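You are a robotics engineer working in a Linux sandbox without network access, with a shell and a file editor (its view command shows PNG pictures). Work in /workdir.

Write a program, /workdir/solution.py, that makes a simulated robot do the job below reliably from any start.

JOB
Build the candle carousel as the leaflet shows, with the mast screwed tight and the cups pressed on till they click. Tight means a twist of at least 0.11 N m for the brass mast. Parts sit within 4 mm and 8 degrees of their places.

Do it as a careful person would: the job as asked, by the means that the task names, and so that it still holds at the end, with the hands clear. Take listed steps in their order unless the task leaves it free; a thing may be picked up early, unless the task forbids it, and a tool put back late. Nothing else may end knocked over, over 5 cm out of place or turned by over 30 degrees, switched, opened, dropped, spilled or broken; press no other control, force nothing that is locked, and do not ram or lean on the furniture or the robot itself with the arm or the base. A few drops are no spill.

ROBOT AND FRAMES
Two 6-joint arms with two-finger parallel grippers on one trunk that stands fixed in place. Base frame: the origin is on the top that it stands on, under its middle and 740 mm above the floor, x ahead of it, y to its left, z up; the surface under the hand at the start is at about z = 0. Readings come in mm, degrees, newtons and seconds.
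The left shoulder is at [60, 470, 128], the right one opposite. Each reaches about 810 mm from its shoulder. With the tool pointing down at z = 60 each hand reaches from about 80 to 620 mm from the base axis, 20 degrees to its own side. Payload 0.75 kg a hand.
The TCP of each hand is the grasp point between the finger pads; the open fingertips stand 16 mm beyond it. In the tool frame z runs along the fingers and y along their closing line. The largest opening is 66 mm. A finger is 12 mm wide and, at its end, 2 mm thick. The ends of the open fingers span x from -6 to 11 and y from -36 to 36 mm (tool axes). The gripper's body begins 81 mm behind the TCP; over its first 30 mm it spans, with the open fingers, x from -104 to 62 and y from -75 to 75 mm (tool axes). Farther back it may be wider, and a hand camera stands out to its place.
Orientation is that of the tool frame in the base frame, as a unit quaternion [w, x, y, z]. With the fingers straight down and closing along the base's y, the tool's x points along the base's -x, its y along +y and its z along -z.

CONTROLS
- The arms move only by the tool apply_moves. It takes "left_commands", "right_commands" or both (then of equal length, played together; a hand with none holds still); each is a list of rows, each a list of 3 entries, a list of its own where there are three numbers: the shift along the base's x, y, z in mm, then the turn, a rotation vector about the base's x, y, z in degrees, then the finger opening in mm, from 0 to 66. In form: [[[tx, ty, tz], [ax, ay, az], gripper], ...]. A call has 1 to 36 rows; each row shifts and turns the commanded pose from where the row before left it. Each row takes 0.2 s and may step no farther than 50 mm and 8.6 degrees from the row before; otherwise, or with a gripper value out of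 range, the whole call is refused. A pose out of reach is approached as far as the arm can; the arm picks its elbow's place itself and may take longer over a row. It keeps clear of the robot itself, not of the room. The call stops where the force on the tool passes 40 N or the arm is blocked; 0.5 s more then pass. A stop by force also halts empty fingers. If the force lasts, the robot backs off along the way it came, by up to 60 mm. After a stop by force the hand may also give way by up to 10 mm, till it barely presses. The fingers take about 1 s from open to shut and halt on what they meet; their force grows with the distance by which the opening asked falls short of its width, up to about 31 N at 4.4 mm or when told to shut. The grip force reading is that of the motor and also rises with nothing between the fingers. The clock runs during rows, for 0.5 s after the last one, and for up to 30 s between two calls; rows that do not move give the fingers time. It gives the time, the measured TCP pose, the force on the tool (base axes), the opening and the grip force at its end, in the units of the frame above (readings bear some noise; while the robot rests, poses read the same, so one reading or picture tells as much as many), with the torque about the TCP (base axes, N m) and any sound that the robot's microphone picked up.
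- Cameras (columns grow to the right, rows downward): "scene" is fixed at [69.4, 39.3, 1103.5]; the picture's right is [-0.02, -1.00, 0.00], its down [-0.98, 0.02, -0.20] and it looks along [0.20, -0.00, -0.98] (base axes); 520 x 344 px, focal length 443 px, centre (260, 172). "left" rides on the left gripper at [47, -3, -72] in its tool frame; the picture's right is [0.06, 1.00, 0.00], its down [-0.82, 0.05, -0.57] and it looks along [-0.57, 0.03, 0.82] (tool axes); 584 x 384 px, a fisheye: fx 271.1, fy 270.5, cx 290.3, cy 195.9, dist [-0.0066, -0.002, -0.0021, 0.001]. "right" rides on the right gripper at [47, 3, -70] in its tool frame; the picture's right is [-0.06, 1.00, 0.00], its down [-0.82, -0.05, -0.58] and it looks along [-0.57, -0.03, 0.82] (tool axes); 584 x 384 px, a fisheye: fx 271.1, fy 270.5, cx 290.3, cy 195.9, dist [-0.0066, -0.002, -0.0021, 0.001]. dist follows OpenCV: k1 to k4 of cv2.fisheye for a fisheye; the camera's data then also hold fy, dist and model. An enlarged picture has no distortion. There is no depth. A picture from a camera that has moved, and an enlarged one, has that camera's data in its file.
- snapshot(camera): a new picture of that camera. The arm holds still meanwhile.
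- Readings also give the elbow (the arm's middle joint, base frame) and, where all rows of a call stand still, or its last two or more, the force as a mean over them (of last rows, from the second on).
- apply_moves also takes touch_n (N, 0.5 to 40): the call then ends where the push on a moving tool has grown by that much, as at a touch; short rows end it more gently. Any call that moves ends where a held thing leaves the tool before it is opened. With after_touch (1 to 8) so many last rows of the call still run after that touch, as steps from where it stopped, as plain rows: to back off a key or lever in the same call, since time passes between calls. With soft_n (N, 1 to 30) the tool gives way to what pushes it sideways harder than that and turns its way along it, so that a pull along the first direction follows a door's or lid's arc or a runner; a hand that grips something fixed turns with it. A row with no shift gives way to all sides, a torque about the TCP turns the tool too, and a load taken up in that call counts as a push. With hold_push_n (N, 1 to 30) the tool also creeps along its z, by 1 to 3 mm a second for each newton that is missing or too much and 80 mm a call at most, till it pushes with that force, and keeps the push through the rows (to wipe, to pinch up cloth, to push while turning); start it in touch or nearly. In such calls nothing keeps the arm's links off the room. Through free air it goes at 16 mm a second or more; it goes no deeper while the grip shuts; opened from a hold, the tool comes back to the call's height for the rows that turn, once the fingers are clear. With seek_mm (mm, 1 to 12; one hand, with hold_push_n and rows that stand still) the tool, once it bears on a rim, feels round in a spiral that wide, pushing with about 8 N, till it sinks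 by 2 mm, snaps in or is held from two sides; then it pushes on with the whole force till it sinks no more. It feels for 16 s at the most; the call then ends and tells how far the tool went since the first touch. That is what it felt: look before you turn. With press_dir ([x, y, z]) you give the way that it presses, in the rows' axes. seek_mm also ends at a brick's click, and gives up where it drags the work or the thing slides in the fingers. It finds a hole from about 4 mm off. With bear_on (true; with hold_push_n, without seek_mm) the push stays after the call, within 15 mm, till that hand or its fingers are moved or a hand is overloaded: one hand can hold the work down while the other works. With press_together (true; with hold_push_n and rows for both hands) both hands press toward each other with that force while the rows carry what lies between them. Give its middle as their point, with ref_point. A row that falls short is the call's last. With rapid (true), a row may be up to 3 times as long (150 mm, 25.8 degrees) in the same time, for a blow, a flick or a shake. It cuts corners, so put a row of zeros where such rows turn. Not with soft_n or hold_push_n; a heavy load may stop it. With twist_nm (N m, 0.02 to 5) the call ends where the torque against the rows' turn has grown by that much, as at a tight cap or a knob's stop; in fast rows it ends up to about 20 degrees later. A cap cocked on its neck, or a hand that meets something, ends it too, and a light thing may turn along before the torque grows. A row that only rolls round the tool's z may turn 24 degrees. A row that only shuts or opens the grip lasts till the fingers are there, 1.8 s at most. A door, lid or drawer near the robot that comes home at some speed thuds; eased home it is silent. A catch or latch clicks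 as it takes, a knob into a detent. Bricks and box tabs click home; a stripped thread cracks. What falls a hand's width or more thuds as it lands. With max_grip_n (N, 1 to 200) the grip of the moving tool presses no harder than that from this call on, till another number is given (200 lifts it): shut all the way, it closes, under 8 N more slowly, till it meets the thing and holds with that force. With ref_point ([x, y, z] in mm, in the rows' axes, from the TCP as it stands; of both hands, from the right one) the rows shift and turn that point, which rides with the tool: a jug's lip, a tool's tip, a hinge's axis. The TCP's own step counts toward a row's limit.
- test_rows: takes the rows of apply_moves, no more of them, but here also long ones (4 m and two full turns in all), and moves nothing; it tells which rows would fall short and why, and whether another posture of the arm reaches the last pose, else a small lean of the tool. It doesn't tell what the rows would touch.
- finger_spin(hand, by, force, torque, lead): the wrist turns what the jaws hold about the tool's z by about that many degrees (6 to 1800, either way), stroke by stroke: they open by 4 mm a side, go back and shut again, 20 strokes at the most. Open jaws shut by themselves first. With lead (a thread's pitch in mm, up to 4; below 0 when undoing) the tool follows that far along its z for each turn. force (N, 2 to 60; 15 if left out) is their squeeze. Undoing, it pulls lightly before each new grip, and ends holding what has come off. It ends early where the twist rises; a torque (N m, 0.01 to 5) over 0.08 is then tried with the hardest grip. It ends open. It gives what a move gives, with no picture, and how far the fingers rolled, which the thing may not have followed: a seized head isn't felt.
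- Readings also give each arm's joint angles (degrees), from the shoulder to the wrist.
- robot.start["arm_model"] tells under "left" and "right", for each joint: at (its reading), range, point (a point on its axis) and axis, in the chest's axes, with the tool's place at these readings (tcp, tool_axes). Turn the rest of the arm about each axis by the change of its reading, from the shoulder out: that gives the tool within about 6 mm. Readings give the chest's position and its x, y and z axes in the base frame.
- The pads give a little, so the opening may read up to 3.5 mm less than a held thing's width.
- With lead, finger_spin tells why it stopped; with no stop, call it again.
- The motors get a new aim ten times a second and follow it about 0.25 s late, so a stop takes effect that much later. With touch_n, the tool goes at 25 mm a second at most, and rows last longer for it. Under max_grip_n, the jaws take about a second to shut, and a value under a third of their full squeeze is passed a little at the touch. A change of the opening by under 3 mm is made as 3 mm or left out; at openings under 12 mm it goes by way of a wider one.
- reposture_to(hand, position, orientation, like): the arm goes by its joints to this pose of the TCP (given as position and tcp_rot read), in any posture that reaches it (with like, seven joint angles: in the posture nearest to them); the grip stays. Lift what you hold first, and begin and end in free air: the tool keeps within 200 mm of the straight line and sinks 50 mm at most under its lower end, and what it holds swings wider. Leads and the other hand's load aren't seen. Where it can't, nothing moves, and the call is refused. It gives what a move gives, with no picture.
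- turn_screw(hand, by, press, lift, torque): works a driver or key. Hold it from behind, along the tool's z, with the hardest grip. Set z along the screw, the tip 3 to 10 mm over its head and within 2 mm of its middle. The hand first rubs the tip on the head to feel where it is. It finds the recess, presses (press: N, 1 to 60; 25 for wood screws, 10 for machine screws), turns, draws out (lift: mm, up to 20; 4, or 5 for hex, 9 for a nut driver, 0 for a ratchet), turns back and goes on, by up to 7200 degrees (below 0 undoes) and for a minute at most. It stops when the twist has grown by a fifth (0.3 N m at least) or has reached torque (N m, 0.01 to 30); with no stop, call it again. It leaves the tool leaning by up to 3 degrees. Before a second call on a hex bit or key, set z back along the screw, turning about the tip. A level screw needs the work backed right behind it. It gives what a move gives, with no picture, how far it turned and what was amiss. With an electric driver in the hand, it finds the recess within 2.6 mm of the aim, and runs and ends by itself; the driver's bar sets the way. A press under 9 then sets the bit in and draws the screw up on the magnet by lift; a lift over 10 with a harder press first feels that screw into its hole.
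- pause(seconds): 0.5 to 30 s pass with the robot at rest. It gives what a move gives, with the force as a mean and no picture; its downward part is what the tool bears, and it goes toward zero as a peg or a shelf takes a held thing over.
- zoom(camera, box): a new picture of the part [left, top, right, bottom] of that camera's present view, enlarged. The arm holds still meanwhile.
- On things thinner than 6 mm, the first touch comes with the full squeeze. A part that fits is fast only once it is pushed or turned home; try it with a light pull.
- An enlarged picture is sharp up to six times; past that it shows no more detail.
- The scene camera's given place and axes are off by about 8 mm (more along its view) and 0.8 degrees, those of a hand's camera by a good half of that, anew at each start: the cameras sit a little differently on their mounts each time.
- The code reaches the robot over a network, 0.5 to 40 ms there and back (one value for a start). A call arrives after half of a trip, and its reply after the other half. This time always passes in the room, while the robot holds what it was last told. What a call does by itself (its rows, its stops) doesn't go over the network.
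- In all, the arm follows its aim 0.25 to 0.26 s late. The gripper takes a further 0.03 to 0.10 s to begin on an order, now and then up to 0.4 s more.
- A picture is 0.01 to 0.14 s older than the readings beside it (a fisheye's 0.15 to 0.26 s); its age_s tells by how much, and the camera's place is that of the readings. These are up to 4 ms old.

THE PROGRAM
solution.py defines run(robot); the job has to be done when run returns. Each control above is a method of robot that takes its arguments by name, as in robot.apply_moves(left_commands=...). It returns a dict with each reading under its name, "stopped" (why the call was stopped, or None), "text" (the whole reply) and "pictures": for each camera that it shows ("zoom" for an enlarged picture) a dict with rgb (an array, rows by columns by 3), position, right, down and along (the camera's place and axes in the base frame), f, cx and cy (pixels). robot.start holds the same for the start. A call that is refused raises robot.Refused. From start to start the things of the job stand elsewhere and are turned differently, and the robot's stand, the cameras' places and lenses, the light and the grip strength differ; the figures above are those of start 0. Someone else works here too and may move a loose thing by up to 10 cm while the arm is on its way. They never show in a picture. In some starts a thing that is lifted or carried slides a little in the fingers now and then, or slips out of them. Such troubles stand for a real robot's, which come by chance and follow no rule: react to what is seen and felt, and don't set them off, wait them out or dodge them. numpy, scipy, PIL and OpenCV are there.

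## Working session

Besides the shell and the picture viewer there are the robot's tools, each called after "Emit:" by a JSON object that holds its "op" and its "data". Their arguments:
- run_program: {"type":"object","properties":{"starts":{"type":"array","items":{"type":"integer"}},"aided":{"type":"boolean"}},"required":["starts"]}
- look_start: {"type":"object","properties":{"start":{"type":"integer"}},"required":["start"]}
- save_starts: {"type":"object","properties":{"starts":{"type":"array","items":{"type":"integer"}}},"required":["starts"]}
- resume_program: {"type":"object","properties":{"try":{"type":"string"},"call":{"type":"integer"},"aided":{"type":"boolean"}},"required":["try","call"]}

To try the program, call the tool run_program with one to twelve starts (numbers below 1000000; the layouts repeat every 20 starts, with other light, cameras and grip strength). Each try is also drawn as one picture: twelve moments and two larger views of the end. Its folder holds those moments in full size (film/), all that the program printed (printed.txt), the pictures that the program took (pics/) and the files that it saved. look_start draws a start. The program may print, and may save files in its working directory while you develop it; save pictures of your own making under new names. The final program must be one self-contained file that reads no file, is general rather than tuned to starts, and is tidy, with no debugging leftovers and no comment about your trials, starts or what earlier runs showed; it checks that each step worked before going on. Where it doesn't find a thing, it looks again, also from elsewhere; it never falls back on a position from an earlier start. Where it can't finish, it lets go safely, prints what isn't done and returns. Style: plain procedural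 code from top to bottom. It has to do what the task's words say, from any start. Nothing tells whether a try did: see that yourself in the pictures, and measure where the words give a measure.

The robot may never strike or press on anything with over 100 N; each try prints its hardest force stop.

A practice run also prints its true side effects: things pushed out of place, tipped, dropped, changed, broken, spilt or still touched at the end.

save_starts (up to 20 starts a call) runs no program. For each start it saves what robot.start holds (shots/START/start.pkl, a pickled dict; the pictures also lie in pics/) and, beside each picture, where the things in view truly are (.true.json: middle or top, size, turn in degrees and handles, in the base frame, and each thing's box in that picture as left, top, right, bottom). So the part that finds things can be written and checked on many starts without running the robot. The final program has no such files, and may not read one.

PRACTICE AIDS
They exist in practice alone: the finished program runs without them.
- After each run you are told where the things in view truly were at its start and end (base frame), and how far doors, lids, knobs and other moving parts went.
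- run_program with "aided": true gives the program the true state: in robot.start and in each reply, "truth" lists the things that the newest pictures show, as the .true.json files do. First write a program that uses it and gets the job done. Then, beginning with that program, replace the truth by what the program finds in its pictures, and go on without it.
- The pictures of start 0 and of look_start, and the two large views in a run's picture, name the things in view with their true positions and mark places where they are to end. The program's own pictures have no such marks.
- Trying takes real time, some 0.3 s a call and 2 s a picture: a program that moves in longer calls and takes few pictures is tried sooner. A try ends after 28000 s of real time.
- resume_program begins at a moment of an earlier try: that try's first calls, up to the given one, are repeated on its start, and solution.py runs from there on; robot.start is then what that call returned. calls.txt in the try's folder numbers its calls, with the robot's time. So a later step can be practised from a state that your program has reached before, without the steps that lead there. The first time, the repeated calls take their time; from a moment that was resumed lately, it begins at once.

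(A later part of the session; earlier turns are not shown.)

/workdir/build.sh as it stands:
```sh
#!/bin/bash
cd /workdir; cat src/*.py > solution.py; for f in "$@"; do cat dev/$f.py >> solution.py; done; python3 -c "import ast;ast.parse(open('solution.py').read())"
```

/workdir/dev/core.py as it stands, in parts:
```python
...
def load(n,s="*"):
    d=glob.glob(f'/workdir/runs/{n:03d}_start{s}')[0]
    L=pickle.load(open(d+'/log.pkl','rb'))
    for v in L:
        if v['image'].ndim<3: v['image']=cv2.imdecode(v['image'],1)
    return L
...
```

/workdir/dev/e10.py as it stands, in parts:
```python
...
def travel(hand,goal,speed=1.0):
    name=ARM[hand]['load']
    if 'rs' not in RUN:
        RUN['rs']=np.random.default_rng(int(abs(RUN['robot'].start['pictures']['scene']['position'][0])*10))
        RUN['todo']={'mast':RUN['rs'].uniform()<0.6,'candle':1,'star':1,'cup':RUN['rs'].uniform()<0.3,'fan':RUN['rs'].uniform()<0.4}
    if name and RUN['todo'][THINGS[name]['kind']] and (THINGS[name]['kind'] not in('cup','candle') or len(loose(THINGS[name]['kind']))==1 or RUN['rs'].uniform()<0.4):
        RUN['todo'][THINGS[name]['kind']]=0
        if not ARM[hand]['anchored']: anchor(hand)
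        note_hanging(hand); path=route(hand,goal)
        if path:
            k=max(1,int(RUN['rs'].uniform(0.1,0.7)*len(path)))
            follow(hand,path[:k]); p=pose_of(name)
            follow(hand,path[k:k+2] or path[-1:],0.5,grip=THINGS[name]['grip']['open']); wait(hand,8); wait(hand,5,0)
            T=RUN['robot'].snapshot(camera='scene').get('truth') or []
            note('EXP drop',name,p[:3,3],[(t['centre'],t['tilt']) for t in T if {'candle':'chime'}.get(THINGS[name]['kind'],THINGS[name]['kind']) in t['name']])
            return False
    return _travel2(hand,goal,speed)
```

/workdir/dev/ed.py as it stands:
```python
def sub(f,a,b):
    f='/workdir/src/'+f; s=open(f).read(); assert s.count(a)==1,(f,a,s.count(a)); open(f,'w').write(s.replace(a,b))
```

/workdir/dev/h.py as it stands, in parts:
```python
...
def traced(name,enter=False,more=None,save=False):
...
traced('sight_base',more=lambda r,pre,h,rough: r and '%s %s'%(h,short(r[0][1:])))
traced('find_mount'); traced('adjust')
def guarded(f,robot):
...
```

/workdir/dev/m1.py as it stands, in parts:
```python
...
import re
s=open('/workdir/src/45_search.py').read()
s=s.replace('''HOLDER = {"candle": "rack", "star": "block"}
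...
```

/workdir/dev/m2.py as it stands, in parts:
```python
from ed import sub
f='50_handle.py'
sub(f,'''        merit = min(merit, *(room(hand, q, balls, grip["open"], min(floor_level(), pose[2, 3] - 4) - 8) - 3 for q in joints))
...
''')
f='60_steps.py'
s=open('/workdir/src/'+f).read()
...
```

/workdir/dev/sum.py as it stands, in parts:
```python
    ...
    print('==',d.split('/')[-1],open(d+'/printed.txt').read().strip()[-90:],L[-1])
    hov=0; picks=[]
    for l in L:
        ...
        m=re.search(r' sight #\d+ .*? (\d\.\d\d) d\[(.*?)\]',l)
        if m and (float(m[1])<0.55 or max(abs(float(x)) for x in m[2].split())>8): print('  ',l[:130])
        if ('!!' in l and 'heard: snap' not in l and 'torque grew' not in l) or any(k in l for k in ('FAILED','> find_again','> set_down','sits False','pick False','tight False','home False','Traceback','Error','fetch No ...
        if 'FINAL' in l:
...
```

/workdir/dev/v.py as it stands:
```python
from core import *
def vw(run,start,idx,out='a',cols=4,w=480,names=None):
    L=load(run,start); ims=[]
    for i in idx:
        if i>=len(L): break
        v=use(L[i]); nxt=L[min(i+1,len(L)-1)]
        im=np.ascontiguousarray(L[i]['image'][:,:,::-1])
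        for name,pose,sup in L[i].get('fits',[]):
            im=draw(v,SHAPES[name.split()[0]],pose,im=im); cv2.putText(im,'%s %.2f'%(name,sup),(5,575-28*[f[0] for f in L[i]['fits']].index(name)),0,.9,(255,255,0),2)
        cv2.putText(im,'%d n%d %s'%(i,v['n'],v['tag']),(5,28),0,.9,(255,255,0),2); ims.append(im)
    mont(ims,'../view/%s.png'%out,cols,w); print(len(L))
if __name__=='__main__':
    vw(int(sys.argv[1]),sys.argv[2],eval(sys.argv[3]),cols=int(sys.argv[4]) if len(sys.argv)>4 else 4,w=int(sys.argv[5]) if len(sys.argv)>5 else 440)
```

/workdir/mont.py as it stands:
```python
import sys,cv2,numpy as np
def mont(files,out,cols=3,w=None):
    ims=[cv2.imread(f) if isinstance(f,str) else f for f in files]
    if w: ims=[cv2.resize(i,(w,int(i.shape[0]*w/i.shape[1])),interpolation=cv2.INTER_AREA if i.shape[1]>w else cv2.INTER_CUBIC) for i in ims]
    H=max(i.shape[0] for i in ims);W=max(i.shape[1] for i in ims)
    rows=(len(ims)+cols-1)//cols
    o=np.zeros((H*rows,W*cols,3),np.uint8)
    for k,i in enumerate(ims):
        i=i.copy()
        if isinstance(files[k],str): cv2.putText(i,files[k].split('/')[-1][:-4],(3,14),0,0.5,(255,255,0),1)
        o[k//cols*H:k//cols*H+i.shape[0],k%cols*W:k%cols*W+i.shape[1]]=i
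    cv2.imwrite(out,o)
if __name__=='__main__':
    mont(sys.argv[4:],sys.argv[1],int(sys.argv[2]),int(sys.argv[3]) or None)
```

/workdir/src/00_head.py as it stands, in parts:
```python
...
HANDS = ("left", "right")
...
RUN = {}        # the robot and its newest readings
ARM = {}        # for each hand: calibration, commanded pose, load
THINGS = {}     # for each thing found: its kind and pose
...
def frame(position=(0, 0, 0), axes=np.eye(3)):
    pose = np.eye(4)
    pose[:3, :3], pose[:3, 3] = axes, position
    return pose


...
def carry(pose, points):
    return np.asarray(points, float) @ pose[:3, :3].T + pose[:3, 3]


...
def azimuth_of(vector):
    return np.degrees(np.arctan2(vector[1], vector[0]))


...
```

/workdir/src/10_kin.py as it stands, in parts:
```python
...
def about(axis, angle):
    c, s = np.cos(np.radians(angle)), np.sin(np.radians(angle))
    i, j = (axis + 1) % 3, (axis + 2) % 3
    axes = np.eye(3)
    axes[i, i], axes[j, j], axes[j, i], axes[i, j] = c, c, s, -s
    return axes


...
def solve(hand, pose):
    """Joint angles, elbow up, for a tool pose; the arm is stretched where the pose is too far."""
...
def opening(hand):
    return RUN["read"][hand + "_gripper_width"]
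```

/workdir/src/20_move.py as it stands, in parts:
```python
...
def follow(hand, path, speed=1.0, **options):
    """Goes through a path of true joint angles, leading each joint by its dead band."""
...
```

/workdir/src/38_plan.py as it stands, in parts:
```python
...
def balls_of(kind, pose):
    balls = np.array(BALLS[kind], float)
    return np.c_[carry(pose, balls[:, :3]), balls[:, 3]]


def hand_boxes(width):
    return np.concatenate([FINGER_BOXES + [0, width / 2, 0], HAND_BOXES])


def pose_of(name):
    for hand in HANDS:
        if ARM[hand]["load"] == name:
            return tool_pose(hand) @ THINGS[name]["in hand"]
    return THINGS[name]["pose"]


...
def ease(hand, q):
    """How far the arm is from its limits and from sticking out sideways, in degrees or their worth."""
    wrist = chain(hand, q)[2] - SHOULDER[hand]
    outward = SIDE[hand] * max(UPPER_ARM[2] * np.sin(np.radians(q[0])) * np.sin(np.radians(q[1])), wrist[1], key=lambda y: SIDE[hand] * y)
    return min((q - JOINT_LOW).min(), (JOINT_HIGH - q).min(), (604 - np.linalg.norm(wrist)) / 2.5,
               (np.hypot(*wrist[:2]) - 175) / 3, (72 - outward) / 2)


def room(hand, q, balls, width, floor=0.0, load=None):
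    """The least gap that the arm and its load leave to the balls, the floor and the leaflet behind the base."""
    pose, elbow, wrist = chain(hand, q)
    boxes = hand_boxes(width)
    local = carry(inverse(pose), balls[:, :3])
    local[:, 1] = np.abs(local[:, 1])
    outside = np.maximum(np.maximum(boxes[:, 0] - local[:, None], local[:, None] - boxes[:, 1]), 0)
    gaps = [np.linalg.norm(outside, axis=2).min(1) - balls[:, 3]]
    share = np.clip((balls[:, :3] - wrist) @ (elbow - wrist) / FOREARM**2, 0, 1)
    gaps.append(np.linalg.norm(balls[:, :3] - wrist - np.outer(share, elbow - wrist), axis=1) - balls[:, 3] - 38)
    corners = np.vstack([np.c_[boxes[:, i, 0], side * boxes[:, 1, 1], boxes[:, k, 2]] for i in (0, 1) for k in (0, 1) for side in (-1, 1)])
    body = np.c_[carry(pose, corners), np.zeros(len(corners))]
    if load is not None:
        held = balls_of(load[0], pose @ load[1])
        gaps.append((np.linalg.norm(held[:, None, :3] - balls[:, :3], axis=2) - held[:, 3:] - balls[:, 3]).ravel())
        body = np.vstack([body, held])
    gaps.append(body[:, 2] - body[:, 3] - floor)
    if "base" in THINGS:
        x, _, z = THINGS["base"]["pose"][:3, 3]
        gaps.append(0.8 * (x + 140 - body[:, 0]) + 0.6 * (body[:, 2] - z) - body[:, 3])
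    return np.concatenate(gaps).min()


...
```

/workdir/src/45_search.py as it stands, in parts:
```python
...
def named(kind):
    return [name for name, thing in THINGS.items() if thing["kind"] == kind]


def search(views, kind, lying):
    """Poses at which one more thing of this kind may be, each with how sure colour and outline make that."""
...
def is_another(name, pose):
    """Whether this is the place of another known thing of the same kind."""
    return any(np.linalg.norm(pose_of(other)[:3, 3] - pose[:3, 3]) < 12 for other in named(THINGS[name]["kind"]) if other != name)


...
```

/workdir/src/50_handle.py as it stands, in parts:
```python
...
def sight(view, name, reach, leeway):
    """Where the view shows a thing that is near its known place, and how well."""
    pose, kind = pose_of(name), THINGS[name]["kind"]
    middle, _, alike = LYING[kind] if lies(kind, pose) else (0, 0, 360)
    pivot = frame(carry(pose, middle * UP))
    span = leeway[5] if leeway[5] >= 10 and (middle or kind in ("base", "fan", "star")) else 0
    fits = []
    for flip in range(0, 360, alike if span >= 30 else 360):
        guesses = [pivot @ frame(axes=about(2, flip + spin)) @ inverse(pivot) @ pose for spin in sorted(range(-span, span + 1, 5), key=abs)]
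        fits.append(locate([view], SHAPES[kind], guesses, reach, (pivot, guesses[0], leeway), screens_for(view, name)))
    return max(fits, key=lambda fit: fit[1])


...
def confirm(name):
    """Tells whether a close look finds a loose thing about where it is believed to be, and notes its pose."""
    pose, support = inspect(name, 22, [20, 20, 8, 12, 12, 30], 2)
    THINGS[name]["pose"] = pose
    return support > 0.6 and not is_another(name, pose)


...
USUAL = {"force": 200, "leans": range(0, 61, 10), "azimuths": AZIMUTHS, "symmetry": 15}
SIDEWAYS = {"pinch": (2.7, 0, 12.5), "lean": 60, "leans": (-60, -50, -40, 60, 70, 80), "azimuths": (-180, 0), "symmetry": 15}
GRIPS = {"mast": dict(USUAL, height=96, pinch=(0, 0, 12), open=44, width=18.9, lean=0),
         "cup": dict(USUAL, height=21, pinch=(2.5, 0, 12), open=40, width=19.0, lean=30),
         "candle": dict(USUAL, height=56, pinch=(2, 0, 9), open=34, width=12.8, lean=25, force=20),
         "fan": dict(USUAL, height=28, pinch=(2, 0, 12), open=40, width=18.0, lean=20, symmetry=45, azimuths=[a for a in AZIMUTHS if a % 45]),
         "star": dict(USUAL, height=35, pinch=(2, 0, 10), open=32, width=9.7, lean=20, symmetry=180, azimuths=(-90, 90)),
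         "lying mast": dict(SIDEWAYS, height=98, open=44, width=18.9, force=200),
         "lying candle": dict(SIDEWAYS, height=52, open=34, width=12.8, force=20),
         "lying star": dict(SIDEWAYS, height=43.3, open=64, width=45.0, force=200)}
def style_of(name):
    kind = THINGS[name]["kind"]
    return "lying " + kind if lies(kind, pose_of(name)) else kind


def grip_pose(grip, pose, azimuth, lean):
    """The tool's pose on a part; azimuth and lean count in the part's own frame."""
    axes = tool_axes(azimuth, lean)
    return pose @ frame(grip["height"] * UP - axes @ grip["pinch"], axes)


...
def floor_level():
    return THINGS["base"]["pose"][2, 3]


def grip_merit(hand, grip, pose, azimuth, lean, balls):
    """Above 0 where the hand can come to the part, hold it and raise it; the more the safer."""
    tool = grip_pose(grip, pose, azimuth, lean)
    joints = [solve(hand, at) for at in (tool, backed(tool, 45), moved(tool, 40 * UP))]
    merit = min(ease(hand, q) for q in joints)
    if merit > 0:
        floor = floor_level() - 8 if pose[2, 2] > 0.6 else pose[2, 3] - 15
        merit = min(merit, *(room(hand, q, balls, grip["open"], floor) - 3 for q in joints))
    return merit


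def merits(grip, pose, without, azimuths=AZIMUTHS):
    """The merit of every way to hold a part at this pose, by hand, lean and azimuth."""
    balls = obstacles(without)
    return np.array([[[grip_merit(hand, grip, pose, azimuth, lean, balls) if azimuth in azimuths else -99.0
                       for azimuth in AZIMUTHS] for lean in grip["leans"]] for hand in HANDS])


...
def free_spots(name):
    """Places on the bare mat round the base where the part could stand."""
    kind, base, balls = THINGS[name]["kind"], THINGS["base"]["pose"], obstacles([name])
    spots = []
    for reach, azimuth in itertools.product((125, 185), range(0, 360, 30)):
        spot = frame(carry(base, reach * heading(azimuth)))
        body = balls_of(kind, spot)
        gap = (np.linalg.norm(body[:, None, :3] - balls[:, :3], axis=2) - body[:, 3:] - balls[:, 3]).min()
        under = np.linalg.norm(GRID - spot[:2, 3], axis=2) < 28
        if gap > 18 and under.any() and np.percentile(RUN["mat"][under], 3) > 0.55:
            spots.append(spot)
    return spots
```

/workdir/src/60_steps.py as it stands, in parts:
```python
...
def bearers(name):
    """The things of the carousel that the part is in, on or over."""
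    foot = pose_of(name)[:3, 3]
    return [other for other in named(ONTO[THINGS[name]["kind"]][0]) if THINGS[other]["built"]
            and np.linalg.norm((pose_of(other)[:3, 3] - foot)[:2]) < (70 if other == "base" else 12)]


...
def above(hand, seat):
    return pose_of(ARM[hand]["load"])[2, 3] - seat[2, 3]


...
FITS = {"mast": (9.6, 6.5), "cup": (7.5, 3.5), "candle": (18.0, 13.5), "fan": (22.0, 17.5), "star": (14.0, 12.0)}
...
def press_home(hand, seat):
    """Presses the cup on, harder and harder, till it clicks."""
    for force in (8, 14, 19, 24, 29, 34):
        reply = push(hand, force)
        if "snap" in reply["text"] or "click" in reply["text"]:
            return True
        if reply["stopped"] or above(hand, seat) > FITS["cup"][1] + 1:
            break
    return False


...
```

```bash
cd /workdir/dev; cat > s6.py <<'EOF'
from core import *
def state(run,start,which=-1):
    S=sorted(pickle.load(open('/workdir/runs/%03d_start%d/states.pkl'%(run,start),'rb')).items())
    a,t,r=pickle.loads(S[which][1]); ARM.update(a); THINGS.clear(); THINGS.update(t); RUN.update(r); RUN['floor']=35
    for h in HANDS: ARM[h]['load']=None
if __name__=='__main__':
  for st in (3,4,6):
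    state(35,st); L=pickle.load(open('/workdir/runs/035_start%d/log.pkl'%st,'rb')); THINGS['mast']['pose']=L[-1]['fits'][np.argmax([f[2] for f in L[-1]['fits']])][1]
    p=pose_of('mast'); print(st,p[:3,3],p[:3,2],p[:3,0],len(free_spots('mast')))
    g=GRIPS['lying mast']
    t=merits(g,p,['mast',*bearers('mast')],g['azimuths']); print(t.max(2).round())
    for h in HANDS: print([ (l,round(ease(h,solve(h,grip_pose(g,p,0 if l>0 else -180,l))))) for l in g['leans']], solve(h,grip_pose(g,p,0,60)), solve(h,grip_pose(g,p,-180,-60)))
    for s in free_spots('mast'): print(s[:2,3].round(),merits(g,s,['mast']).max(2).round().astype(int).tolist())
EOF
python3 s6.py
```

```text
3 [329.86   9.5   36.46] [-0.99  0.05 -0.15] [ 0.15 -0.02 -0.99] 11
[[-14. -27. -21. -19. -15. -15.]
 [-14. -28. -28. -19. -15. -15.]]
[(-60, 35), (-50, 33), (-40, 29), (60, 35), (70, 36), (80, 36)] [-85.1   30.2   94.64  46.45  58.6   71.3 ] [ -84.57   29.92   94.35   46.32   58.67 -107.87]
[(-60, 28), (-50, 25), (-40, 22), (60, 27), (70, 29), (80, 29)] [ 85.55  37.61  80.93 -42.58  67.57 -72.59] [ 85.06  37.31  80.75 -42.54  67.63 106.72]
[464.  74.] [[28, 37, 37, 37, 35, 26], [17, 21, 10, 19, 20, 22]]
[418. 119.] [[39, 42, 43, 40, 40, 30], [17, 18, 8, 21, 22, 20]]
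[355. 136.] [[41, 43, 48, 47, 37, 31], [17, 21, 12, 22, 22, 23]]
[248. -53.] [[28, 37, 37, 36, 34, 26], [44, 45, 43, 48, 38, 28]]
[294. -98.] [[17, 32, 26, 31, 31, 26], [39, 44, 46, 39, 34, 27]]
[465. -51.] [[24, 20, 16, 24, 23, 23], [17, 34, 31, 34, 32, 26]]
[448. 171.] [[42, 43, 43, 45, 41, 32], [8, -3, -3, 7, 7, 9]]
[355. 196.] [[40, 42, 41, 41, 34, 25], [13, 5, -3, 11, 15, 15]]
[263. 170.] [[32, 39, 39, 34, 29, 23], [17, 20, 14, 24, 23, 21]]
[ 264. -150.] [[17, 24, 19, 27, 26, 24], [39, 40, 41, 39, 32, 23]]
[ 357. -174.] [[17, 10, 1, 16, 16, 16], [44, 47, 47, 44, 35, 27]]
4 [322.99 148.03  19.43] [-0.45  0.89 -0.03] [ 0.23  0.09 -0.97] 13
[[ -8. -18. -19. -10.  -9.  -9.]
 [ -9. -11. -12.  -9.  -8.  -7.]]
[(-60, -8), (-50, -18), (-40, -7), (60, -8), (70, 1), (80, -4)] [-50.19  -7.05 150.89  67.05   5.52 131.28] [-50.66  -6.94 149.89  60.08   6.17 -42.09]
[(-60, -9), (-50, -11), (-40, -12), (60, -9), (70, -8), (80, -7)] [ 80.76  74.18  11.31 -30.9  111.24 -39.49] [ 80.61  73.96  11.31 -30.99 111.35 140.24]
[457. 126.] [[28, 40, 41, 38, 40, 26], [14, 11, -3, 13, 17, 15]]
[411. 172.] [[36, 46, 47, 47, 38, 30], [10, 5, -3, 11, 12, 11]]
[348. 188.] [[41, 43, 43, 41, 33, 26], [16, 6, -3, 15, 16, 17]]
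[240. 125.] [[40, 42, 42, 41, 32, 25], [24, 26, 28, 26, 28, 29]]
[224.  62.] [[43, 43, 45, 43, 35, 27], [37, 38, 38, 37, 35, 30]]
[288. -46.] [[29, 34, 35, 33, 37, 27], [41, 38, 37, 41, 38, 23]]
[350. -62.] [[18, 31, 32, 31, 29, 27], [34, 37, 45, 42, 37, 26]]
[458.   1.] [[27, 31, 28, 31, 31, 26], [22, 27, 26, 26, 24, 21]]
[440. 224.] [[42, 45, 48, 43, 38, 31], [-6, -4, -3, -6, -5, 1]]
[348. 248.] [[37, 40, 37, 37, 30, 24], [1, -3, -3, -1, 1, 3]]
[255. 222.] [[30, 32, 35, 31, 26, 19], [10, 9, -3, 9, 14, 12]]
[258. -98.] [[18, 29, 32, 29, 31, 31], [35, 38, 45, 44, 35, 27]]
[ 351. -122.] [[18, 23, 18, 25, 25, 22], [44, 41, 46, 44, 36, 30]]
6 [314.05 102.    21.64] [-0.04  1.   -0.02] [-0.1  -0.02 -0.99] 10
[[-10. -15. -16. -14. -10.  -7.]
 [-10. -17. -24. -10.  -7.  -6.]]
[(-60, 27), (-50, 28), (-40, 24), (60, 27), (70, 30), (80, 36)] [-30.77   8.   128.33 -47.48  40.74 -88.54] [-31.46   7.99 127.58 -46.96  40.91  90.11]
[(-60, -9), (-50, -15), (-40, -22), (60, -9), (70, -7), (80, -6)] [ 71.29  73.72  11.31  -7.02 125.8  -25.12] [ 71.16  73.51  11.31  -7.12 126.   154.68]
[478.  10.] [[18, 28, 28, 26, 29, 26], [18, 29, 22, 27, 29, 26]]
[461.  73.] [[27, 38, 37, 37, 35, 26], [17, 22, 11, 20, 21, 22]]
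[353. 135.] [[42, 45, 47, 47, 37, 30], [23, 21, 13, 23, 22, 24]]
[228.  11.] [[44, 41, 42, 44, 40, 31], [33, 40, 41, 43, 40, 33]]
[244. -52.] [[27, 38, 38, 37, 34, 27], [42, 42, 43, 48, 38, 28]]
[290. -98.] [[17, 31, 26, 30, 31, 26], [35, 41, 46, 41, 32, 27]]
[ 353. -115.] [[27, 23, 19, 27, 26, 26], [45, 44, 46, 45, 37, 30]]
[461. -52.] [[19, 20, 17, 24, 23, 23], [22, 35, 32, 34, 32, 26]]
[353. 195.] [[40, 42, 41, 40, 33, 25], [13, 5, -3, 12, 16, 15]]
[261. 171.] [[32, 38, 39, 34, 29, 23], [17, 20, 14, 24, 23, 21]]
```

```bash
cd /workdir; sed -n '138,147p' runs/035_start3/calls.txt | cut -c1-260; grep -h "sight_load" runs/033_start26/log.txt runs/029_start9/log.txt runs/034_start1/log.txt| sed 's/  */ /g' | awk -F'[][]' '{split($2,a," "); if (a[3]<-3||a[3]>3) print}' | cut -c1-150; cd dev; python3 v.py 35 3 "(44,45,46,47)" 4 440; ls ../runs/035_start3/film | head -20
```

```text
138 222.0 s apply_moves
139 222.0 s zoom
140 223.8 s apply_moves
141 223.8 s zoom
142 225.0 s zoom
143 228.1 s apply_moves
144 228.8 s apply_moves
145 230.3 s apply_moves
146 231.6 s apply_moves
147 239.3 s apply_moves
 616 sight_load #176 0.75 d[ 0. -0.2 -6.3] turn 1.0 tilt 0.9 open 9.0 [354, 10, 246] y-90 t1 z216
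 682 sight_load #198 0.76 d[-0.5 -1.2 -5.5] turn 1.9 tilt 11.1 open 9.0 [360, 16, 247] y-90 t11 z213
 88 sight_load #31 0.50 d[ 3.8 -2.3 -6.3] turn 1.4 tilt 0.8 open 18.2 [244, 148, 107] y-92 t1 z32
 91 sight_load #32 0.57 d[-0.4 -0. -3.8] turn 0.4 tilt 0.5 open 18.2 [305, 9, 118] y-92 t1 z42
 95 sight_load #34 0.90 d[-0.8 0.9 -9.9] turn 0.6 tilt 0.9 open 17.8 [305, 8, 104] y-92 t1 z29
 91 sight_load #33 0.87 d[ 0.5 -1.8 -24.8] turn 0.4 tilt 0.3 open 18.2 [294, 95, 105] y-85 t0 z30
62
00_0s.png
01_16s.png
02_37s.png
03_58s.png
04_79s.png
05_95s.png
06_114s.png
07_141s.png
08_198s.png
09_239s.png
10_284s.png
11_314s.png
```

View /workdir/view/a.png

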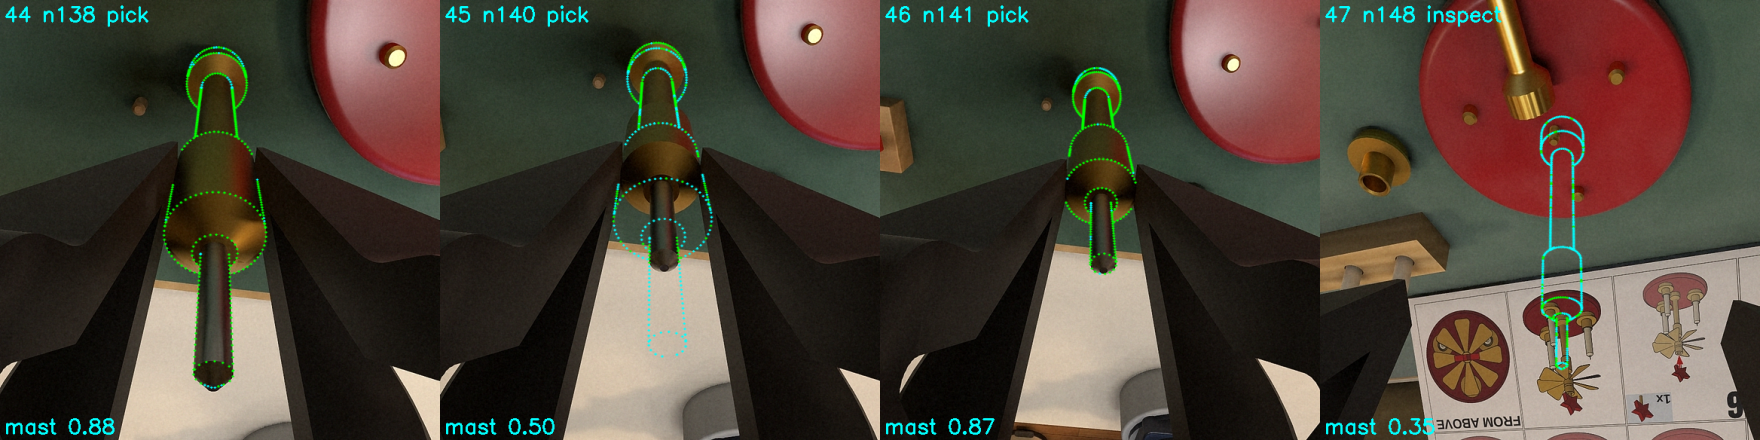

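```bash
cd /workdir/dev; python3 - <<'EOF'
from ed import sub
f='50_handle.py'
sub(f,'''    return max(fits, key=lambda fit: fit[1])
''','''    pose, support = max(fits, key=lambda fit: fit[1])
    if middle and kind != "star":
        pose = pose @ frame(axes=about(2, azimuth_of(-pose[2, :3])))
    return pose, support
''')
sub(f,'''floor_level() - 8 if pose[2, 2] > 0.6 else pose[2, 3] - 15''','''floor_level() - 8 if pose[2, 2] > 0.6 else carry(tool, grip["pinch"])[2] - 15''')
sub(f,'''"leans": (-60, -50, -40, 60, 70, 80)''','''"leans": (-70, -60, -50, -40, *range(60, 111, 10))''')
sub(f,'''"mast": dict(USUAL, height=96, pinch=(0, 0, 12)''','''"mast": dict(USUAL, height=96, pinch=(0, 0, 5)''')
sub(f,'''"cup": dict(USUAL, height=21,''','''"cup": dict(USUAL, height=19.5,''')
sub(f,'''"fan": dict(USUAL, height=28,''','''"fan": dict(USUAL, height=23.5,''')
sub(f,'support > 0.6 and not is_another','support > 0.65 and not is_another')
sub('45_search.py','''    return any(np.linalg.norm(pose_of(other)[:3, 3] - pose[:3, 3]) < 12 for other in named(THINGS[name]["kind"]) if other != name)
''','''    kind = THINGS[name]["kind"]
    return any(gap_between(balls_of(kind, pose), balls_of(kind, pose_of(other))) < -3 for other in named(kind) if other != name)
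''')
sub('38_plan.py','''def hand_boxes(width):''','''def gap_between(some, others):
    return (np.linalg.norm(some[:, None, :3] - others[:, :3], axis=2) - some[:, 3:] - others[:, 3]).min()


def hand_boxes(width):''')
sub('38_plan.py','''        gaps.append((np.linalg.norm(held[:, None, :3] - balls[:, :3], axis=2) - held[:, 3:] - balls[:, 3]).ravel())
''','''        gaps.append([gap_between(held, balls)])
''')
sub(f,'''        body = balls_of(kind, spot)
        gap = (np.linalg.norm(body[:, None, :3] - balls[:, :3], axis=2) - body[:, 3:] - balls[:, 3]).min()
''','')
sub(f,'''        if gap > 18 and''','''        if gap_between(balls_of(kind, spot), balls) > 18 and''')
sub('60_steps.py','''    for force in (8, 14, 19, 24, 29, 34):''','''    for force in (8, 14, 19, 24, 29, 34, 40, 46, 52):''')
sub('60_steps.py','''        if reply["stopped"] or above(hand, seat) > FITS["cup"][1] + 1:''','''        if reply["stopped"] or np.linalg.norm(reply[hand + "_force"]) > 33 or above(hand, seat) > FITS["cup"][1] + 1:''')
s=open('s6.py').read()
s=s.replace("p=pose_of('mast');","p=pose_of('mast'); p=p@frame(axes=about(2,azimuth_of(-p[2,:3])));").replace("    for s in free_spots('mast'): print","    for s in free_spots('mast')[:3]: print")
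open('s6.py','w').write(s)
EOF
python3 s6.py; grep -h "push F" ../runs/03[05]_start*/log.txt -A1 | grep -B1 snap | grep -o "push F.*" | sed 's/at.*tilt//' | head -0; python3 - <<'EOF'
import glob,re
o=[]
for f in glob.glob('/workdir/runs/03[05]_start*/log.txt'):
    L=open(f).read().split('\n')
    for i,l in enumerate(L):
        if 'snap' in l and '!!' in l:
            p=[re.search(r'push F(\d+).*\[(\S+), (\S+), (\S+)\]$',x) for x in L[i-2:i+2]]; o.append([(int(m[1]),float(m[4])) for m in p if m])
print(sorted(o,key=lambda x:x[-1][0]))
EOF
```

```text
3 [329.86   9.5   36.46] [-0.99  0.05 -0.15] [ 0.15 -0.01 -0.99] 11
[[-15. -13. -27. -21. -19. -15. -15. -15. -15. -15.]
 [-15. -13. -28. -28. -19. -15. -15. -15. -15. -15.]]
[(-70, 36), (-60, 35), (-50, 33), (-40, 29), (60, 35), (70, 36), (80, 36), (90, 35), (100, 33), (110, 29)] [-85.12  30.42  94.23  46.22  59.12  71.75] [ -84.59   30.15   93.94   46.1    59.19 -107.43]
[(-70, 29), (-60, 28), (-50, 25), (-40, 22), (60, 28), (70, 29), (80, 30), (90, 29), (100, 27), (110, 25)] [ 85.54  37.35  81.41 -42.77  67.02 -72.15] [ 85.05  37.05  81.23 -42.73  67.08 107.16]
[464.  74.] [[13, 28, 37, 37, 37, 35, 26, 16, 0, -3], [5, 17, 21, 10, 19, 20, 22, 12, -1, -7]]
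[418. 119.] [[22, 39, 42, 43, 40, 40, 30, 20, 14, 0], [4, 17, 18, 8, 21, 22, 20, 12, -8, 0]]
[355. 136.] [[22, 41, 43, 48, 47, 37, 31, 24, 11, -3], [11, 17, 21, 12, 22, 22, 23, 9, 2, -3]]
4 [322.99 148.03  19.43] [-0.45  0.89 -0.03] [ 0.01 -0.02 -1.  ] 13
[[ -6.  -9.  -3. -12.   1.   6.   7.   5.   2.  -1.]
 [ -7.  -9. -10. -13.  -9.  -8.  -7.  -6.  -6.  -6.]]
[(-70, 11), (-60, 2), (-50, 5), (-40, -2), (60, 1), (70, 10), (80, 12), (90, 5), (100, 2), (110, -1)] [ -38.44   -5.85  147.76  -55.35   15.47 -104.16] [-38.95  -5.74 146.77 -52.52  15.74  72.49]
[(-70, -7), (-60, -9), (-50, -10), (-40, -12), (60, -9), (70, -8), (80, -7), (90, -6), (100, -6), (110, -6)] [ 78.25  73.94  11.31 -21.79 118.6  -44.97] [ 78.05  73.73  11.31 -21.91 118.72 134.73]
[457. 126.] [[19, 28, 40, 41, 38, 40, 26, 15, 0, -1], [1, 14, 11, -3, 13, 17, 15, 9, -2, -3]]
[411. 172.] [[22, 36, 46, 47, 47, 38, 30, 15, 6, -2], [-5, 10, 5, -3, 11, 12, 11, 12, -11, -4]]
[348. 188.] [[22, 41, 43, 43, 41, 33, 26, 19, 13, -2], [10, 16, 6, -3, 15, 16, 17, 13, 1, -5]]
6 [314.05 102.    21.64] [-0.04  1.   -0.02] [ 0.   -0.02 -1.  ] 10
[[-10. -10. -17. -15. -16. -10. -10.  -3.   6.   6.]
 [ -7.  -8. -15. -23.  -9.  -7.  -6.  -5.  -5.  -6.]]
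[(-70, 23), (-60, 20), (-50, 23), (-40, 21), (60, 20), (70, 23), (80, 30), (90, 30), (100, 22), (110, 18)] [-32.83   5.5  131.69 -49.04  33.88 -85.65] [-33.57   5.46 130.97 -48.23  34.    92.74]
[(-70, -7), (-60, -8), (-50, -13), (-40, -20), (60, -9), (70, -7), (80, -6), (90, -5), (100, -5), (110, -6)] [ 72.55  73.61  11.31 -12.1  123.94 -23.93] [ 72.44  73.39  11.31 -12.19 124.14 155.89]
[478.  10.] [[-1, 18, 28, 28, 26, 29, 26, 12, -2, -3], [-1, 18, 29, 22, 27, 29, 26, 12, -2, 0]]
[461.  73.] [[13, 27, 38, 37, 37, 35, 26, 14, -1, -3], [2, 17, 22, 11, 20, 21, 22, 12, -2, -6]]
[353. 135.] [[22, 42, 45, 47, 47, 37, 30, 24, 16, -3], [22, 23, 21, 13, 23, 22, 24, 16, 11, -3]]
[[(14, 11.6), (19, 17.2)], [(14, 11.4), (19, 14.7)], [(14, 12.8), (19, 17.1)], [(14, 12.0), (19, 17.3)], [(14, 13.1), (19, 15.6)], [(14, 11.8), (19, 16.8)], [(19, 13.0), (24, 14.7)], [(19, 13.0), (24, 15.3)], [(19, 15.9), (24, 18.5)], [(19, 14.5), (24, 20.6)], [(19, 12.8), (24, 14.3)], [(19, 12.3), (24, 14.4)], [(19, 13.5), (24, 16.6)], [(19, 13.9), (24, 17.2)], [(19, 17.4), (24, 17.7)], [(19, 13.1), (24, 17.6)], [(19, 17.0), (24, 18.2)], [(19, 15.1), (24, 17.9)], [(19, 11.7), (24, 14.9)], [(19, 14.9), (24, 19.1)], [(19, 16.8), (24, 21.4)], [(19, 14.1), (24, 15.2)], [(19, 12.9), (24, 17.3)], [(19, 14.4), (24, 18.8)], [(19, 13.1), (24, 15.3)], [(19, 15.2), (24, 19.2)], [(19, 12.8), (24, 17.6)], [(19, 11.8), (24, 15.1)], [(19, 16.1), (24, 19.6)], [(24, 14.5), (29, 20.7)], [(24, 15.5), (29, 16.8)], [(24, 17.3), (29, 21.7)], [(24, 16.7), (29, 20.5)], [(24, 15.2), (29, 19.0)], [(24, 18.9), (29, 22.2)], [(24, 16.4), (29, 18.6)], [(24, 12.9), (29, 16.7)], [(24, 16.3), (29, 20.1)], [(24, 15.6), (29, 19.7)], [(24, 16.0), (29, 19.6)], [(24, 14.7), (29, 19.1)], [(24, 17.9), (29, 22.4)], [(24, 20.9), (29, 23.8)], [(24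, 17.8), (29, 20.4)], [(24, 18.0), (29, 21.9)], [(24, 21.0), (29, 24.6)], [(24, 15.6), (29, 15.6)], [(29, 16.5), (34, 25.4)], [(29, 18.9), (34, 20.0)], [(29, 20.7), (34, 23.4)], [(29, 17.6), (34, 22.4)], [(29, 21.1), (34, 23.2)], [(29, 17.5), (34, 20.3)], [(29, 22.1), (34, 23.6)], [(29, 19.7), (34, 21.6)]]
```

```bash
cd /workdir/dev; python3 - <<'EOF'
from ed import sub
f='50_handle.py'
sub(f,'height=98, open=44','height=100, open=34')
sub(f,'height=52, open=34','height=52, open=28')
s=open('e10.py').read()
s=s.replace("follow(hand,path[:k]); p=pose_of(name)\n            follow(hand,path[k:k+2] or path[-1:],0.5,grip","follow(hand,path[:k]); p=pose_of(name)\n            follow(hand,path[k:k+7] or path[-1:],1.0,grip").replace("'mast':RUN['rs'].uniform()<0.6","'mast':RUN['rs'].uniform()<0.35").replace("'cup':RUN['rs'].uniform()<0.3","'cup':RUN['rs'].uniform()<0.1")
open('e10.py','w').write(s)
s=open('h.py').read()
s=s.replace("traced('find_mount')","traced('holds',more=lambda r,pre,h: r and (None if r[0] or not ARM[h]['load'] else 'LOST open %.1f'%opening(h)))\ntraced('find_mount')")
open('h.py','w').write(s)
s=open('sum.py').read()
s=s.replace("'EXP',","'EXP','LOST',").replace(",'confirm False'","")
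s=s.replace("        if m and (float(m[1])<0.55 or max(abs(float(x)) for x in m[2].split())>8): print('  ',l[:130])","        if m and not inconf and (float(m[1])<0.55 or max(abs(float(x)) for x in m[2].split())>8): print('  ',l[:130])\n        if '> confirm' in l: inconf=True\n        if '< confirm' in l: inconf=False; conf.append(l.split()[-1][0])\n        if conf and ('< survey' in l or '< find_again' in l): print('    confirm',''.join(conf)); conf=[]\n        if re.search(r'> pick \\(\\w+ .* (-\\d+|[7-9]0|1\\d0) -?\\d+\\)',l): print('  ',l)")
s=s.replace("hov=0; picks=[]","hov=0; picks=[]; inconf=False; conf=[]")
open('sum.py','w').write(s)
EOF
cd ..; ./build.sh h e10
```

```text
(no output)
```

Emit:
{"op": "run_program", "data": {"starts": [1,3,9,10,12,13,14,16], "aided": true}}

```text
start 1: the program ran to its end; ended at 1217 s after 846 calls; force stops 0; side effects: none; picture: runs/036_start1/film.png
truly, at the start (base frame, mm): chime candle middle [425.0, -190.0, 53.0], turned -90.0 degrees; chime candle middle [425.0, -240.0, 53.0], turned -90.0 degrees; chime candle middle [425.0, -290.0, 53.0], turned -90.0 degrees; brass fan wheel middle [387.0, 122.0, 29.0], turned -92.0 degrees; red star middle [265.0, 200.0, 43.0], turned -90.0 degrees; brass mast middle [295.0, 95.0, 84.0], turned -90.0 degrees; brass candle cup middle [244.0, -123.0, 24.0], turned -6.0 degrees; brass candle cup middle [429.0, -357.0, 24.0], turned 177.0 degrees; brass candle cup middle [286.0, -256.0, 24.0], turned 59.0 degrees; red iron base middle [355.0, -40.0, 21.0], turned -90.0 degrees; green work board middle [445.0, -40.0, 18.0], turned -90.0 degrees; leaflet middle [599.0, -40.0, 142.0], turned -90.0 degrees
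truly, at the end (base frame, mm): chime candle middle [329.0, 1.0, 72.0], turned -62.0 degrees; chime candle middle [330.0, -81.0, 72.0], turned 94.0 degrees; chime candle middle [400.0, -39.0, 72.0], turned -73.0 degrees; brass fan wheel middle [353.0, -39.0, 171.0], turned -88.0 degrees; red star middle [308.0, 94.0, 39.0], turned -85.0 degrees; brass mast middle [353.0, -40.0, 98.0], turned -73.0 degrees; brass candle cup middle [400.0, -39.0, 38.0], turned -5.0 degrees; brass candle cup middle [331.0, -81.0, 38.0], turned -163.0 degrees; brass candle cup middle [329.0, 0.0, 38.0], turned 59.0 degrees; red iron base middle [353.0, -40.0, 21.0], turned -89.0 degrees
Not done: the star is not on the fan wheel; not begun: nothing

start 3: the program ran to its end; ended at 1253 s after 915 calls; force stops 0; side effects: none; picture: runs/036_start3/film.png
truly, at the start (base frame, mm): chime candle middle [425.0, -140.0, 53.0], turned -90.0 degrees; chime candle middle [425.0, -190.0, 53.0], turned -90.0 degrees; chime candle middle [425.0, -240.0, 53.0], turned -90.0 degrees; brass fan wheel middle [430.0, 313.0, 29.0], turned -178.0 degrees; red star middle [265.0, 250.0, 43.0], turned -90.0 degrees; brass mast middle [295.0, 145.0, 84.0], turned -90.0 degrees; brass candle cup middle [452.0, -295.0, 24.0], turned -97.0 degrees; brass candle cup middle [238.0, 45.0, 24.0], turned 73.0 degrees; brass candle cup middle [350.0, -107.0, 24.0], turned 164.0 degrees; red iron base middle [355.0, 10.0, 21.0], turned -90.0 degrees; green work board middle [445.0, 10.0, 18.0], turned -90.0 degrees; leaflet middle [599.0, 10.0, 142.0], turned -90.0 degrees
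truly, at the end (base frame, mm): chime candle middle [332.0, 51.0, 72.0], turned -83.0 degrees; chime candle middle [401.0, 9.0, 72.0], turned -91.0 degrees; chime candle middle [330.0, -30.0, 72.0], turned 92.0 degrees; brass fan wheel middle [354.0, 10.0, 171.0], turned 179.0 degrees; red star middle [355.0, 10.0, 207.0], turned -91.0 degrees; brass mast middle [354.0, 10.0, 98.0], turned -82.0 degrees; brass candle cup middle [401.0, 10.0, 38.0], turned -60.0 degrees; brass candle cup middle [331.0, 51.0, 38.0], turned -22.0 degrees; brass candle cup middle [330.0, -30.0, 38.0], turned 174.0 degrees
truly, parts that move: red mailer left inner wall turns from 90 (shut) to 0 (open) degrees: 0 at the start, 0 to 0 on the way, 0 at the end
The carousel is built.

start 9: the program ran to its end; ended at 1299 s after 896 calls; force stops 0; side effects: none; picture: runs/036_start9/film.png
truly, at the start (base frame, mm): chime candle middle [375.0, -140.0, 53.0], turned -90.0 degrees; chime candle middle [375.0, -190.0, 53.0], turned -90.0 degrees; chime candle middle [375.0, -240.0, 53.0], turned -90.0 degrees; brass fan wheel middle [357.0, 294.0, 29.0], turned -20.0 degrees; red star middle [215.0, 250.0, 43.0], turned -90.0 degrees; brass mast middle [245.0, 145.0, 84.0], turned -90.0 degrees; brass candle cup middle [328.0, -216.0, 24.0], turned 93.0 degrees; brass candle cup middle [199.0, -276.0, 24.0], turned -7.0 degrees; brass candle cup middle [286.0, -101.0, 24.0], turned 7.0 degrees; red iron base middle [305.0, 10.0, 21.0], turned -90.0 degrees; green work board middle [395.0, 10.0, 18.0], turned -90.0 degrees; leaflet middle [549.0, 10.0, 142.0], turned -90.0 degrees
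truly, at the end (base frame, mm): chime candle middle [282.0, 50.0, 72.0], turned -83.0 degrees; chime candle middle [352.0, 10.0, 72.0], turned -92.0 degrees; chime candle middle [281.0, -30.0, 72.0], turned 92.0 degrees; brass fan wheel middle [305.0, 10.0, 171.0], turned -49.0 degrees; red star middle [305.0, 10.0, 207.0], turned -90.0 degrees; brass mast middle [305.0, 10.0, 98.0], turned -79.0 degrees; brass candle cup middle [281.0, -31.0, 38.0], turned 129.0 degrees; brass candle cup middle [281.0, 51.0, 38.0], turned 8.0 degrees; brass candle cup middle [352.0, 10.0, 38.0], turned 108.0 degrees
truly, parts that move: red mailer left inner wall turns from 90 (shut) to 0 (open) degrees: 0 at the start, 0 to 0 on the way, 0 at the end
The carousel is built.

start 10: the program ran to its end; ended at 685 s after 523 calls; force stops 0; side effects: none; picture: runs/036_start10/film.png
truly, at the start (base frame, mm): chime candle middle [425.0, -90.0, 53.0], turned -90.0 degrees; chime candle middle [425.0, -140.0, 53.0], turned -90.0 degrees; chime candle middle [425.0, -190.0, 53.0], turned -90.0 degrees; brass fan wheel middle [460.0, 363.0, 29.0], turned 94.0 degrees; red star middle [265.0, 300.0, 43.0], turned -90.0 degrees; brass mast middle [295.0, 195.0, 84.0], turned -90.0 degrees; brass candle cup middle [220.0, 30.0, 24.0], turned 176.0 degrees; brass candle cup middle [466.0, -29.0, 24.0], turned 172.0 degrees; brass candle cup middle [203.0, -271.0, 24.0], turned -127.0 degrees; red iron base middle [355.0, 60.0, 21.0], turned -90.0 degrees; green work board middle [445.0, 60.0, 18.0], turned -90.0 degrees; leaflet middle [599.0, 60.0, 142.0], turned -90.0 degrees
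truly, at the end (base frame, mm): chime candle middle [332.0, 77.0, 29.0], turned 98.0 degrees; chime candle middle [326.0, 104.0, 72.0], turned -134.0 degrees; chime candle middle [389.0, 51.0, 72.0], turned -71.0 degrees; brass fan wheel middle [460.0, 363.0, 29.0], turned 94.0 degrees; red star middle [265.0, 300.0, 43.0], turned -90.0 degrees; brass mast middle [342.0, 59.0, 98.0], turned -95.0 degrees; brass candle cup middle [311.0, 24.0, 38.0], turned 167.0 degrees; brass candle cup middle [326.0, 104.0, 38.0], turned 148.0 degrees; brass candle cup middle [388.0, 51.0, 38.0], turned -138.0 degrees; red iron base middle [342.0, 59.0, 21.0], turned -100.0 degrees; soap bar middle [310.0, -685.0, 9.0], turned -2.0 degrees
truly, parts that move: red mailer left inner wall turns from 90 (shut) to 0 (open) degrees: 0 at the start, 0 to 0 on the way, 0 at the end; red mailer left outer wall turns from 90 (shut) to 0 (open) degrees: -0 at the start, -0 to -0 on the way, -0 at the end
Not done: not all candles are in their cups; not begun: fan, star

start 12: the program ran to its end; ended at 1215 s after 820 calls; force stops 0; side effects: none; picture: runs/036_start12/film.png
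truly, at the start (base frame, mm): chime candle middle [375.0, -140.0, 53.0], turned -90.0 degrees; chime candle middle [375.0, -190.0, 53.0], turned -90.0 degrees; chime candle middle [375.0, -240.0, 53.0], turned -90.0 degrees; brass fan wheel middle [355.0, 245.0, 29.0], turned -90.0 degrees; red star middle [215.0, 250.0, 43.0], turned -90.0 degrees; brass mast middle [245.0, 145.0, 84.0], turned -90.0 degrees; brass candle cup middle [300.0, -194.0, 24.0], turned 49.0 degrees; brass candle cup middle [160.0, -222.0, 24.0], turned -33.0 degrees; brass candle cup middle [185.0, -45.0, 24.0], turned 60.0 degrees; red iron base middle [305.0, 10.0, 21.0], turned -90.0 degrees; green work board middle [395.0, 10.0, 18.0], turned -90.0 degrees; leaflet middle [549.0, 10.0, 142.0], turned -90.0 degrees
truly, at the end (base frame, mm): chime candle middle [332.0, -85.0, 47.0], turned -65.0 degrees; chime candle middle [280.0, 52.0, 72.0], turned -81.0 degrees; chime candle middle [280.0, -30.0, 72.0], turned -172.0 degrees; brass fan wheel middle [304.0, 12.0, 171.0], turned -90.0 degrees; red star middle [223.0, 64.0, 21.0], turned -173.0 degrees; brass mast middle [304.0, 11.0, 98.0], turned -83.0 degrees; brass candle cup middle [280.0, -29.0, 38.0], turned 67.0 degrees; brass candle cup middle [351.0, 11.0, 38.0], turned -43.0 degrees; brass candle cup middle [281.0, 52.0, 38.0], turned 77.0 degrees; red iron base middle [304.0, 11.0, 21.0], turned -90.0 degrees
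truly, parts that move: red mailer left inner wall turns from 90 (shut) to 0 (open) degrees: 0 at the start, 0 to 0 on the way, 0 at the end
Not done: the star is not on the fan wheel; not begun: nothing

start 13: the program ran to its end; ended at 715 s after 481 calls; force stops 0; side effects: none; picture: runs/036_start13/film.png
truly, at the start (base frame, mm): chime candle middle [375.0, -140.0, 53.0], turned -90.0 degrees; chime candle middle [375.0, -190.0, 53.0], turned -90.0 degrees; chime candle middle [375.0, -240.0, 53.0], turned -90.0 degrees; brass fan wheel middle [305.0, 324.0, 29.0], turned 2.0 degrees; red star middle [215.0, 250.0, 43.0], turned -90.0 degrees; brass mast middle [245.0, 145.0, 84.0], turned -90.0 degrees; brass candle cup middle [148.0, -274.0, 24.0], turned 144.0 degrees; brass candle cup middle [213.0, -333.0, 24.0], turned 84.0 degrees; brass candle cup middle [209.0, -200.0, 24.0], turned -117.0 degrees; red iron base middle [305.0, 10.0, 21.0], turned -90.0 degrees; green work board middle [395.0, 10.0, 18.0], turned -90.0 degrees; leaflet middle [549.0, 10.0, 142.0], turned -90.0 degrees
truly, at the end (base frame, mm): chime candle middle [390.0, -86.0, 15.0], turned -75.0 degrees; chime candle middle [281.0, 51.0, 72.0], turned -82.0 degrees; chime candle middle [352.0, 11.0, 72.0], turned -91.0 degrees; brass fan wheel middle [305.0, 324.0, 29.0], turned 2.0 degrees; red star middle [215.0, 250.0, 43.0], turned -90.0 degrees; brass mast middle [305.0, 11.0, 98.0], turned -86.0 degrees; brass candle cup middle [282.0, -29.0, 38.0], turned 69.0 degrees; brass candle cup middle [352.0, 12.0, 38.0], turned 100.0 degrees; brass candle cup middle [281.0, 52.0, 38.0], turned -90.0 degrees
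truly, parts that move: red mailer left inner wall turns from 90 (shut) to 0 (open) degrees: 0 at the start, 0 to 0 on the way, 0 at the end
Not done: not all candles are in their cups; not begun: fan, star

start 14: the program ran to its end; ended at 267 s after 169 calls; force stops 0; side effects: carousel mast on the floor; picture: runs/036_start14/film.png
truly, at the start (base frame, mm): chime candle middle [425.0, -90.0, 53.0], turned -90.0 degrees; chime candle middle [425.0, -140.0, 53.0], turned -90.0 degrees; chime candle middle [425.0, -190.0, 53.0], turned -90.0 degrees; brass fan wheel middle [458.0, 361.0, 29.0], turned -165.0 degrees; red star middle [265.0, 300.0, 43.0], turned -90.0 degrees; brass mast middle [295.0, 195.0, 84.0], turned -90.0 degrees; brass candle cup middle [323.0, -288.0, 24.0], turned -144.0 degrees; brass candle cup middle [382.0, -99.0, 24.0], turned -106.0 degrees; brass candle cup middle [170.0, -78.0, 19.0], turned -42.0 degrees; red iron base middle [355.0, 60.0, 21.0], turned -90.0 degrees; green work board middle [445.0, 60.0, 18.0], turned -90.0 degrees; leaflet middle [599.0, 60.0, 142.0], turned -90.0 degrees
truly, at the end (base frame, mm): chime candle middle [425.0, -90.0, 53.0], turned -90.0 degrees; chime candle middle [425.0, -140.0, 53.0], turned -90.0 degrees; chime candle middle [425.0, -190.0, 53.0], turned -90.0 degrees; brass fan wheel middle [458.0, 361.0, 29.0], turned -165.0 degrees; red star middle [265.0, 300.0, 43.0], turned -90.0 degrees; brass candle cup middle [323.0, -288.0, 24.0], turned -144.0 degrees; brass candle cup middle [382.0, -99.0, 24.0], turned -106.0 degrees; brass candle cup middle [170.0, -78.0, 19.0], turned -42.0 degrees; red iron base middle [355.0, 60.0, 21.0], turned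 -90.0 degrees; soap bar middle [310.0, -685.0, 9.0], turned -2.0 degrees
truly, parts that move: red mailer left inner wall turns from 90 (shut) to 0 (open) degrees: 0 at the start, 0 to 0 on the way, 0 at the end; red mailer left back ear turns from 90 (shut) to 0 (open) degrees: 0 at the start, 0 to 0 on the way, 0 at the end; red mailer left outer wall turns from 90 (shut) to 0 (open) degrees: -0 at the start, -0 to -0 on the way, -0 at the end
Not done: the mast is not screwed tight; not begun: cup, candle, fan, star

start 16: the program ran to its end; ended at 695 s after 461 calls; force stops 0; side effects: none; picture: runs/036_start16/film.png
truly, at the start (base frame, mm): chime candle middle [375.0, -140.0, 53.0], turned -90.0 degrees; chime candle middle [375.0, -190.0, 53.0], turned -90.0 degrees; chime candle middle [375.0, -240.0, 53.0], turned -90.0 degrees; brass fan wheel middle [317.0, 344.0, 29.0], turned 4.0 degrees; red star middle [215.0, 250.0, 43.0], turned -90.0 degrees; brass mast middle [245.0, 145.0, 84.0], turned -90.0 degrees; brass candle cup middle [143.0, -241.0, 24.0], turned -170.0 degrees; brass candle cup middle [347.0, 127.0, 24.0], turned 36.0 degrees; brass candle cup middle [183.0, 1.0, 24.0], turned -140.0 degrees; red iron base middle [305.0, 10.0, 21.0], turned -90.0 degrees; green work board middle [395.0, 10.0, 18.0], turned -90.0 degrees; leaflet middle [549.0, 10.0, 142.0], turned -90.0 degrees
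truly, at the end (base frame, mm): chime candle middle [326.0, -73.0, 47.0], turned -93.0 degrees; chime candle middle [281.0, 52.0, 72.0], turned -80.0 degrees; chime candle middle [352.0, 10.0, 72.0], turned -91.0 degrees; brass fan wheel middle [317.0, 344.0, 29.0], turned 4.0 degrees; red star middle [215.0, 250.0, 43.0], turned -90.0 degrees; brass mast middle [304.0, 10.0, 98.0], turned -83.0 degrees; brass candle cup middle [351.0, 10.0, 38.0], turned 167.0 degrees; brass candle cup middle [281.0, 51.0, 38.0], turned 39.0 degrees; brass candle cup middle [280.0, -30.0, 38.0], turned -154.0 degrees
truly, parts that move: red mailer left inner wall turns from 90 (shut) to 0 (open) degrees: 0 at the start, 0 to 0 on the way, 0 at the end
Not done: not all candles are in their cups; not begun: fan, star
```

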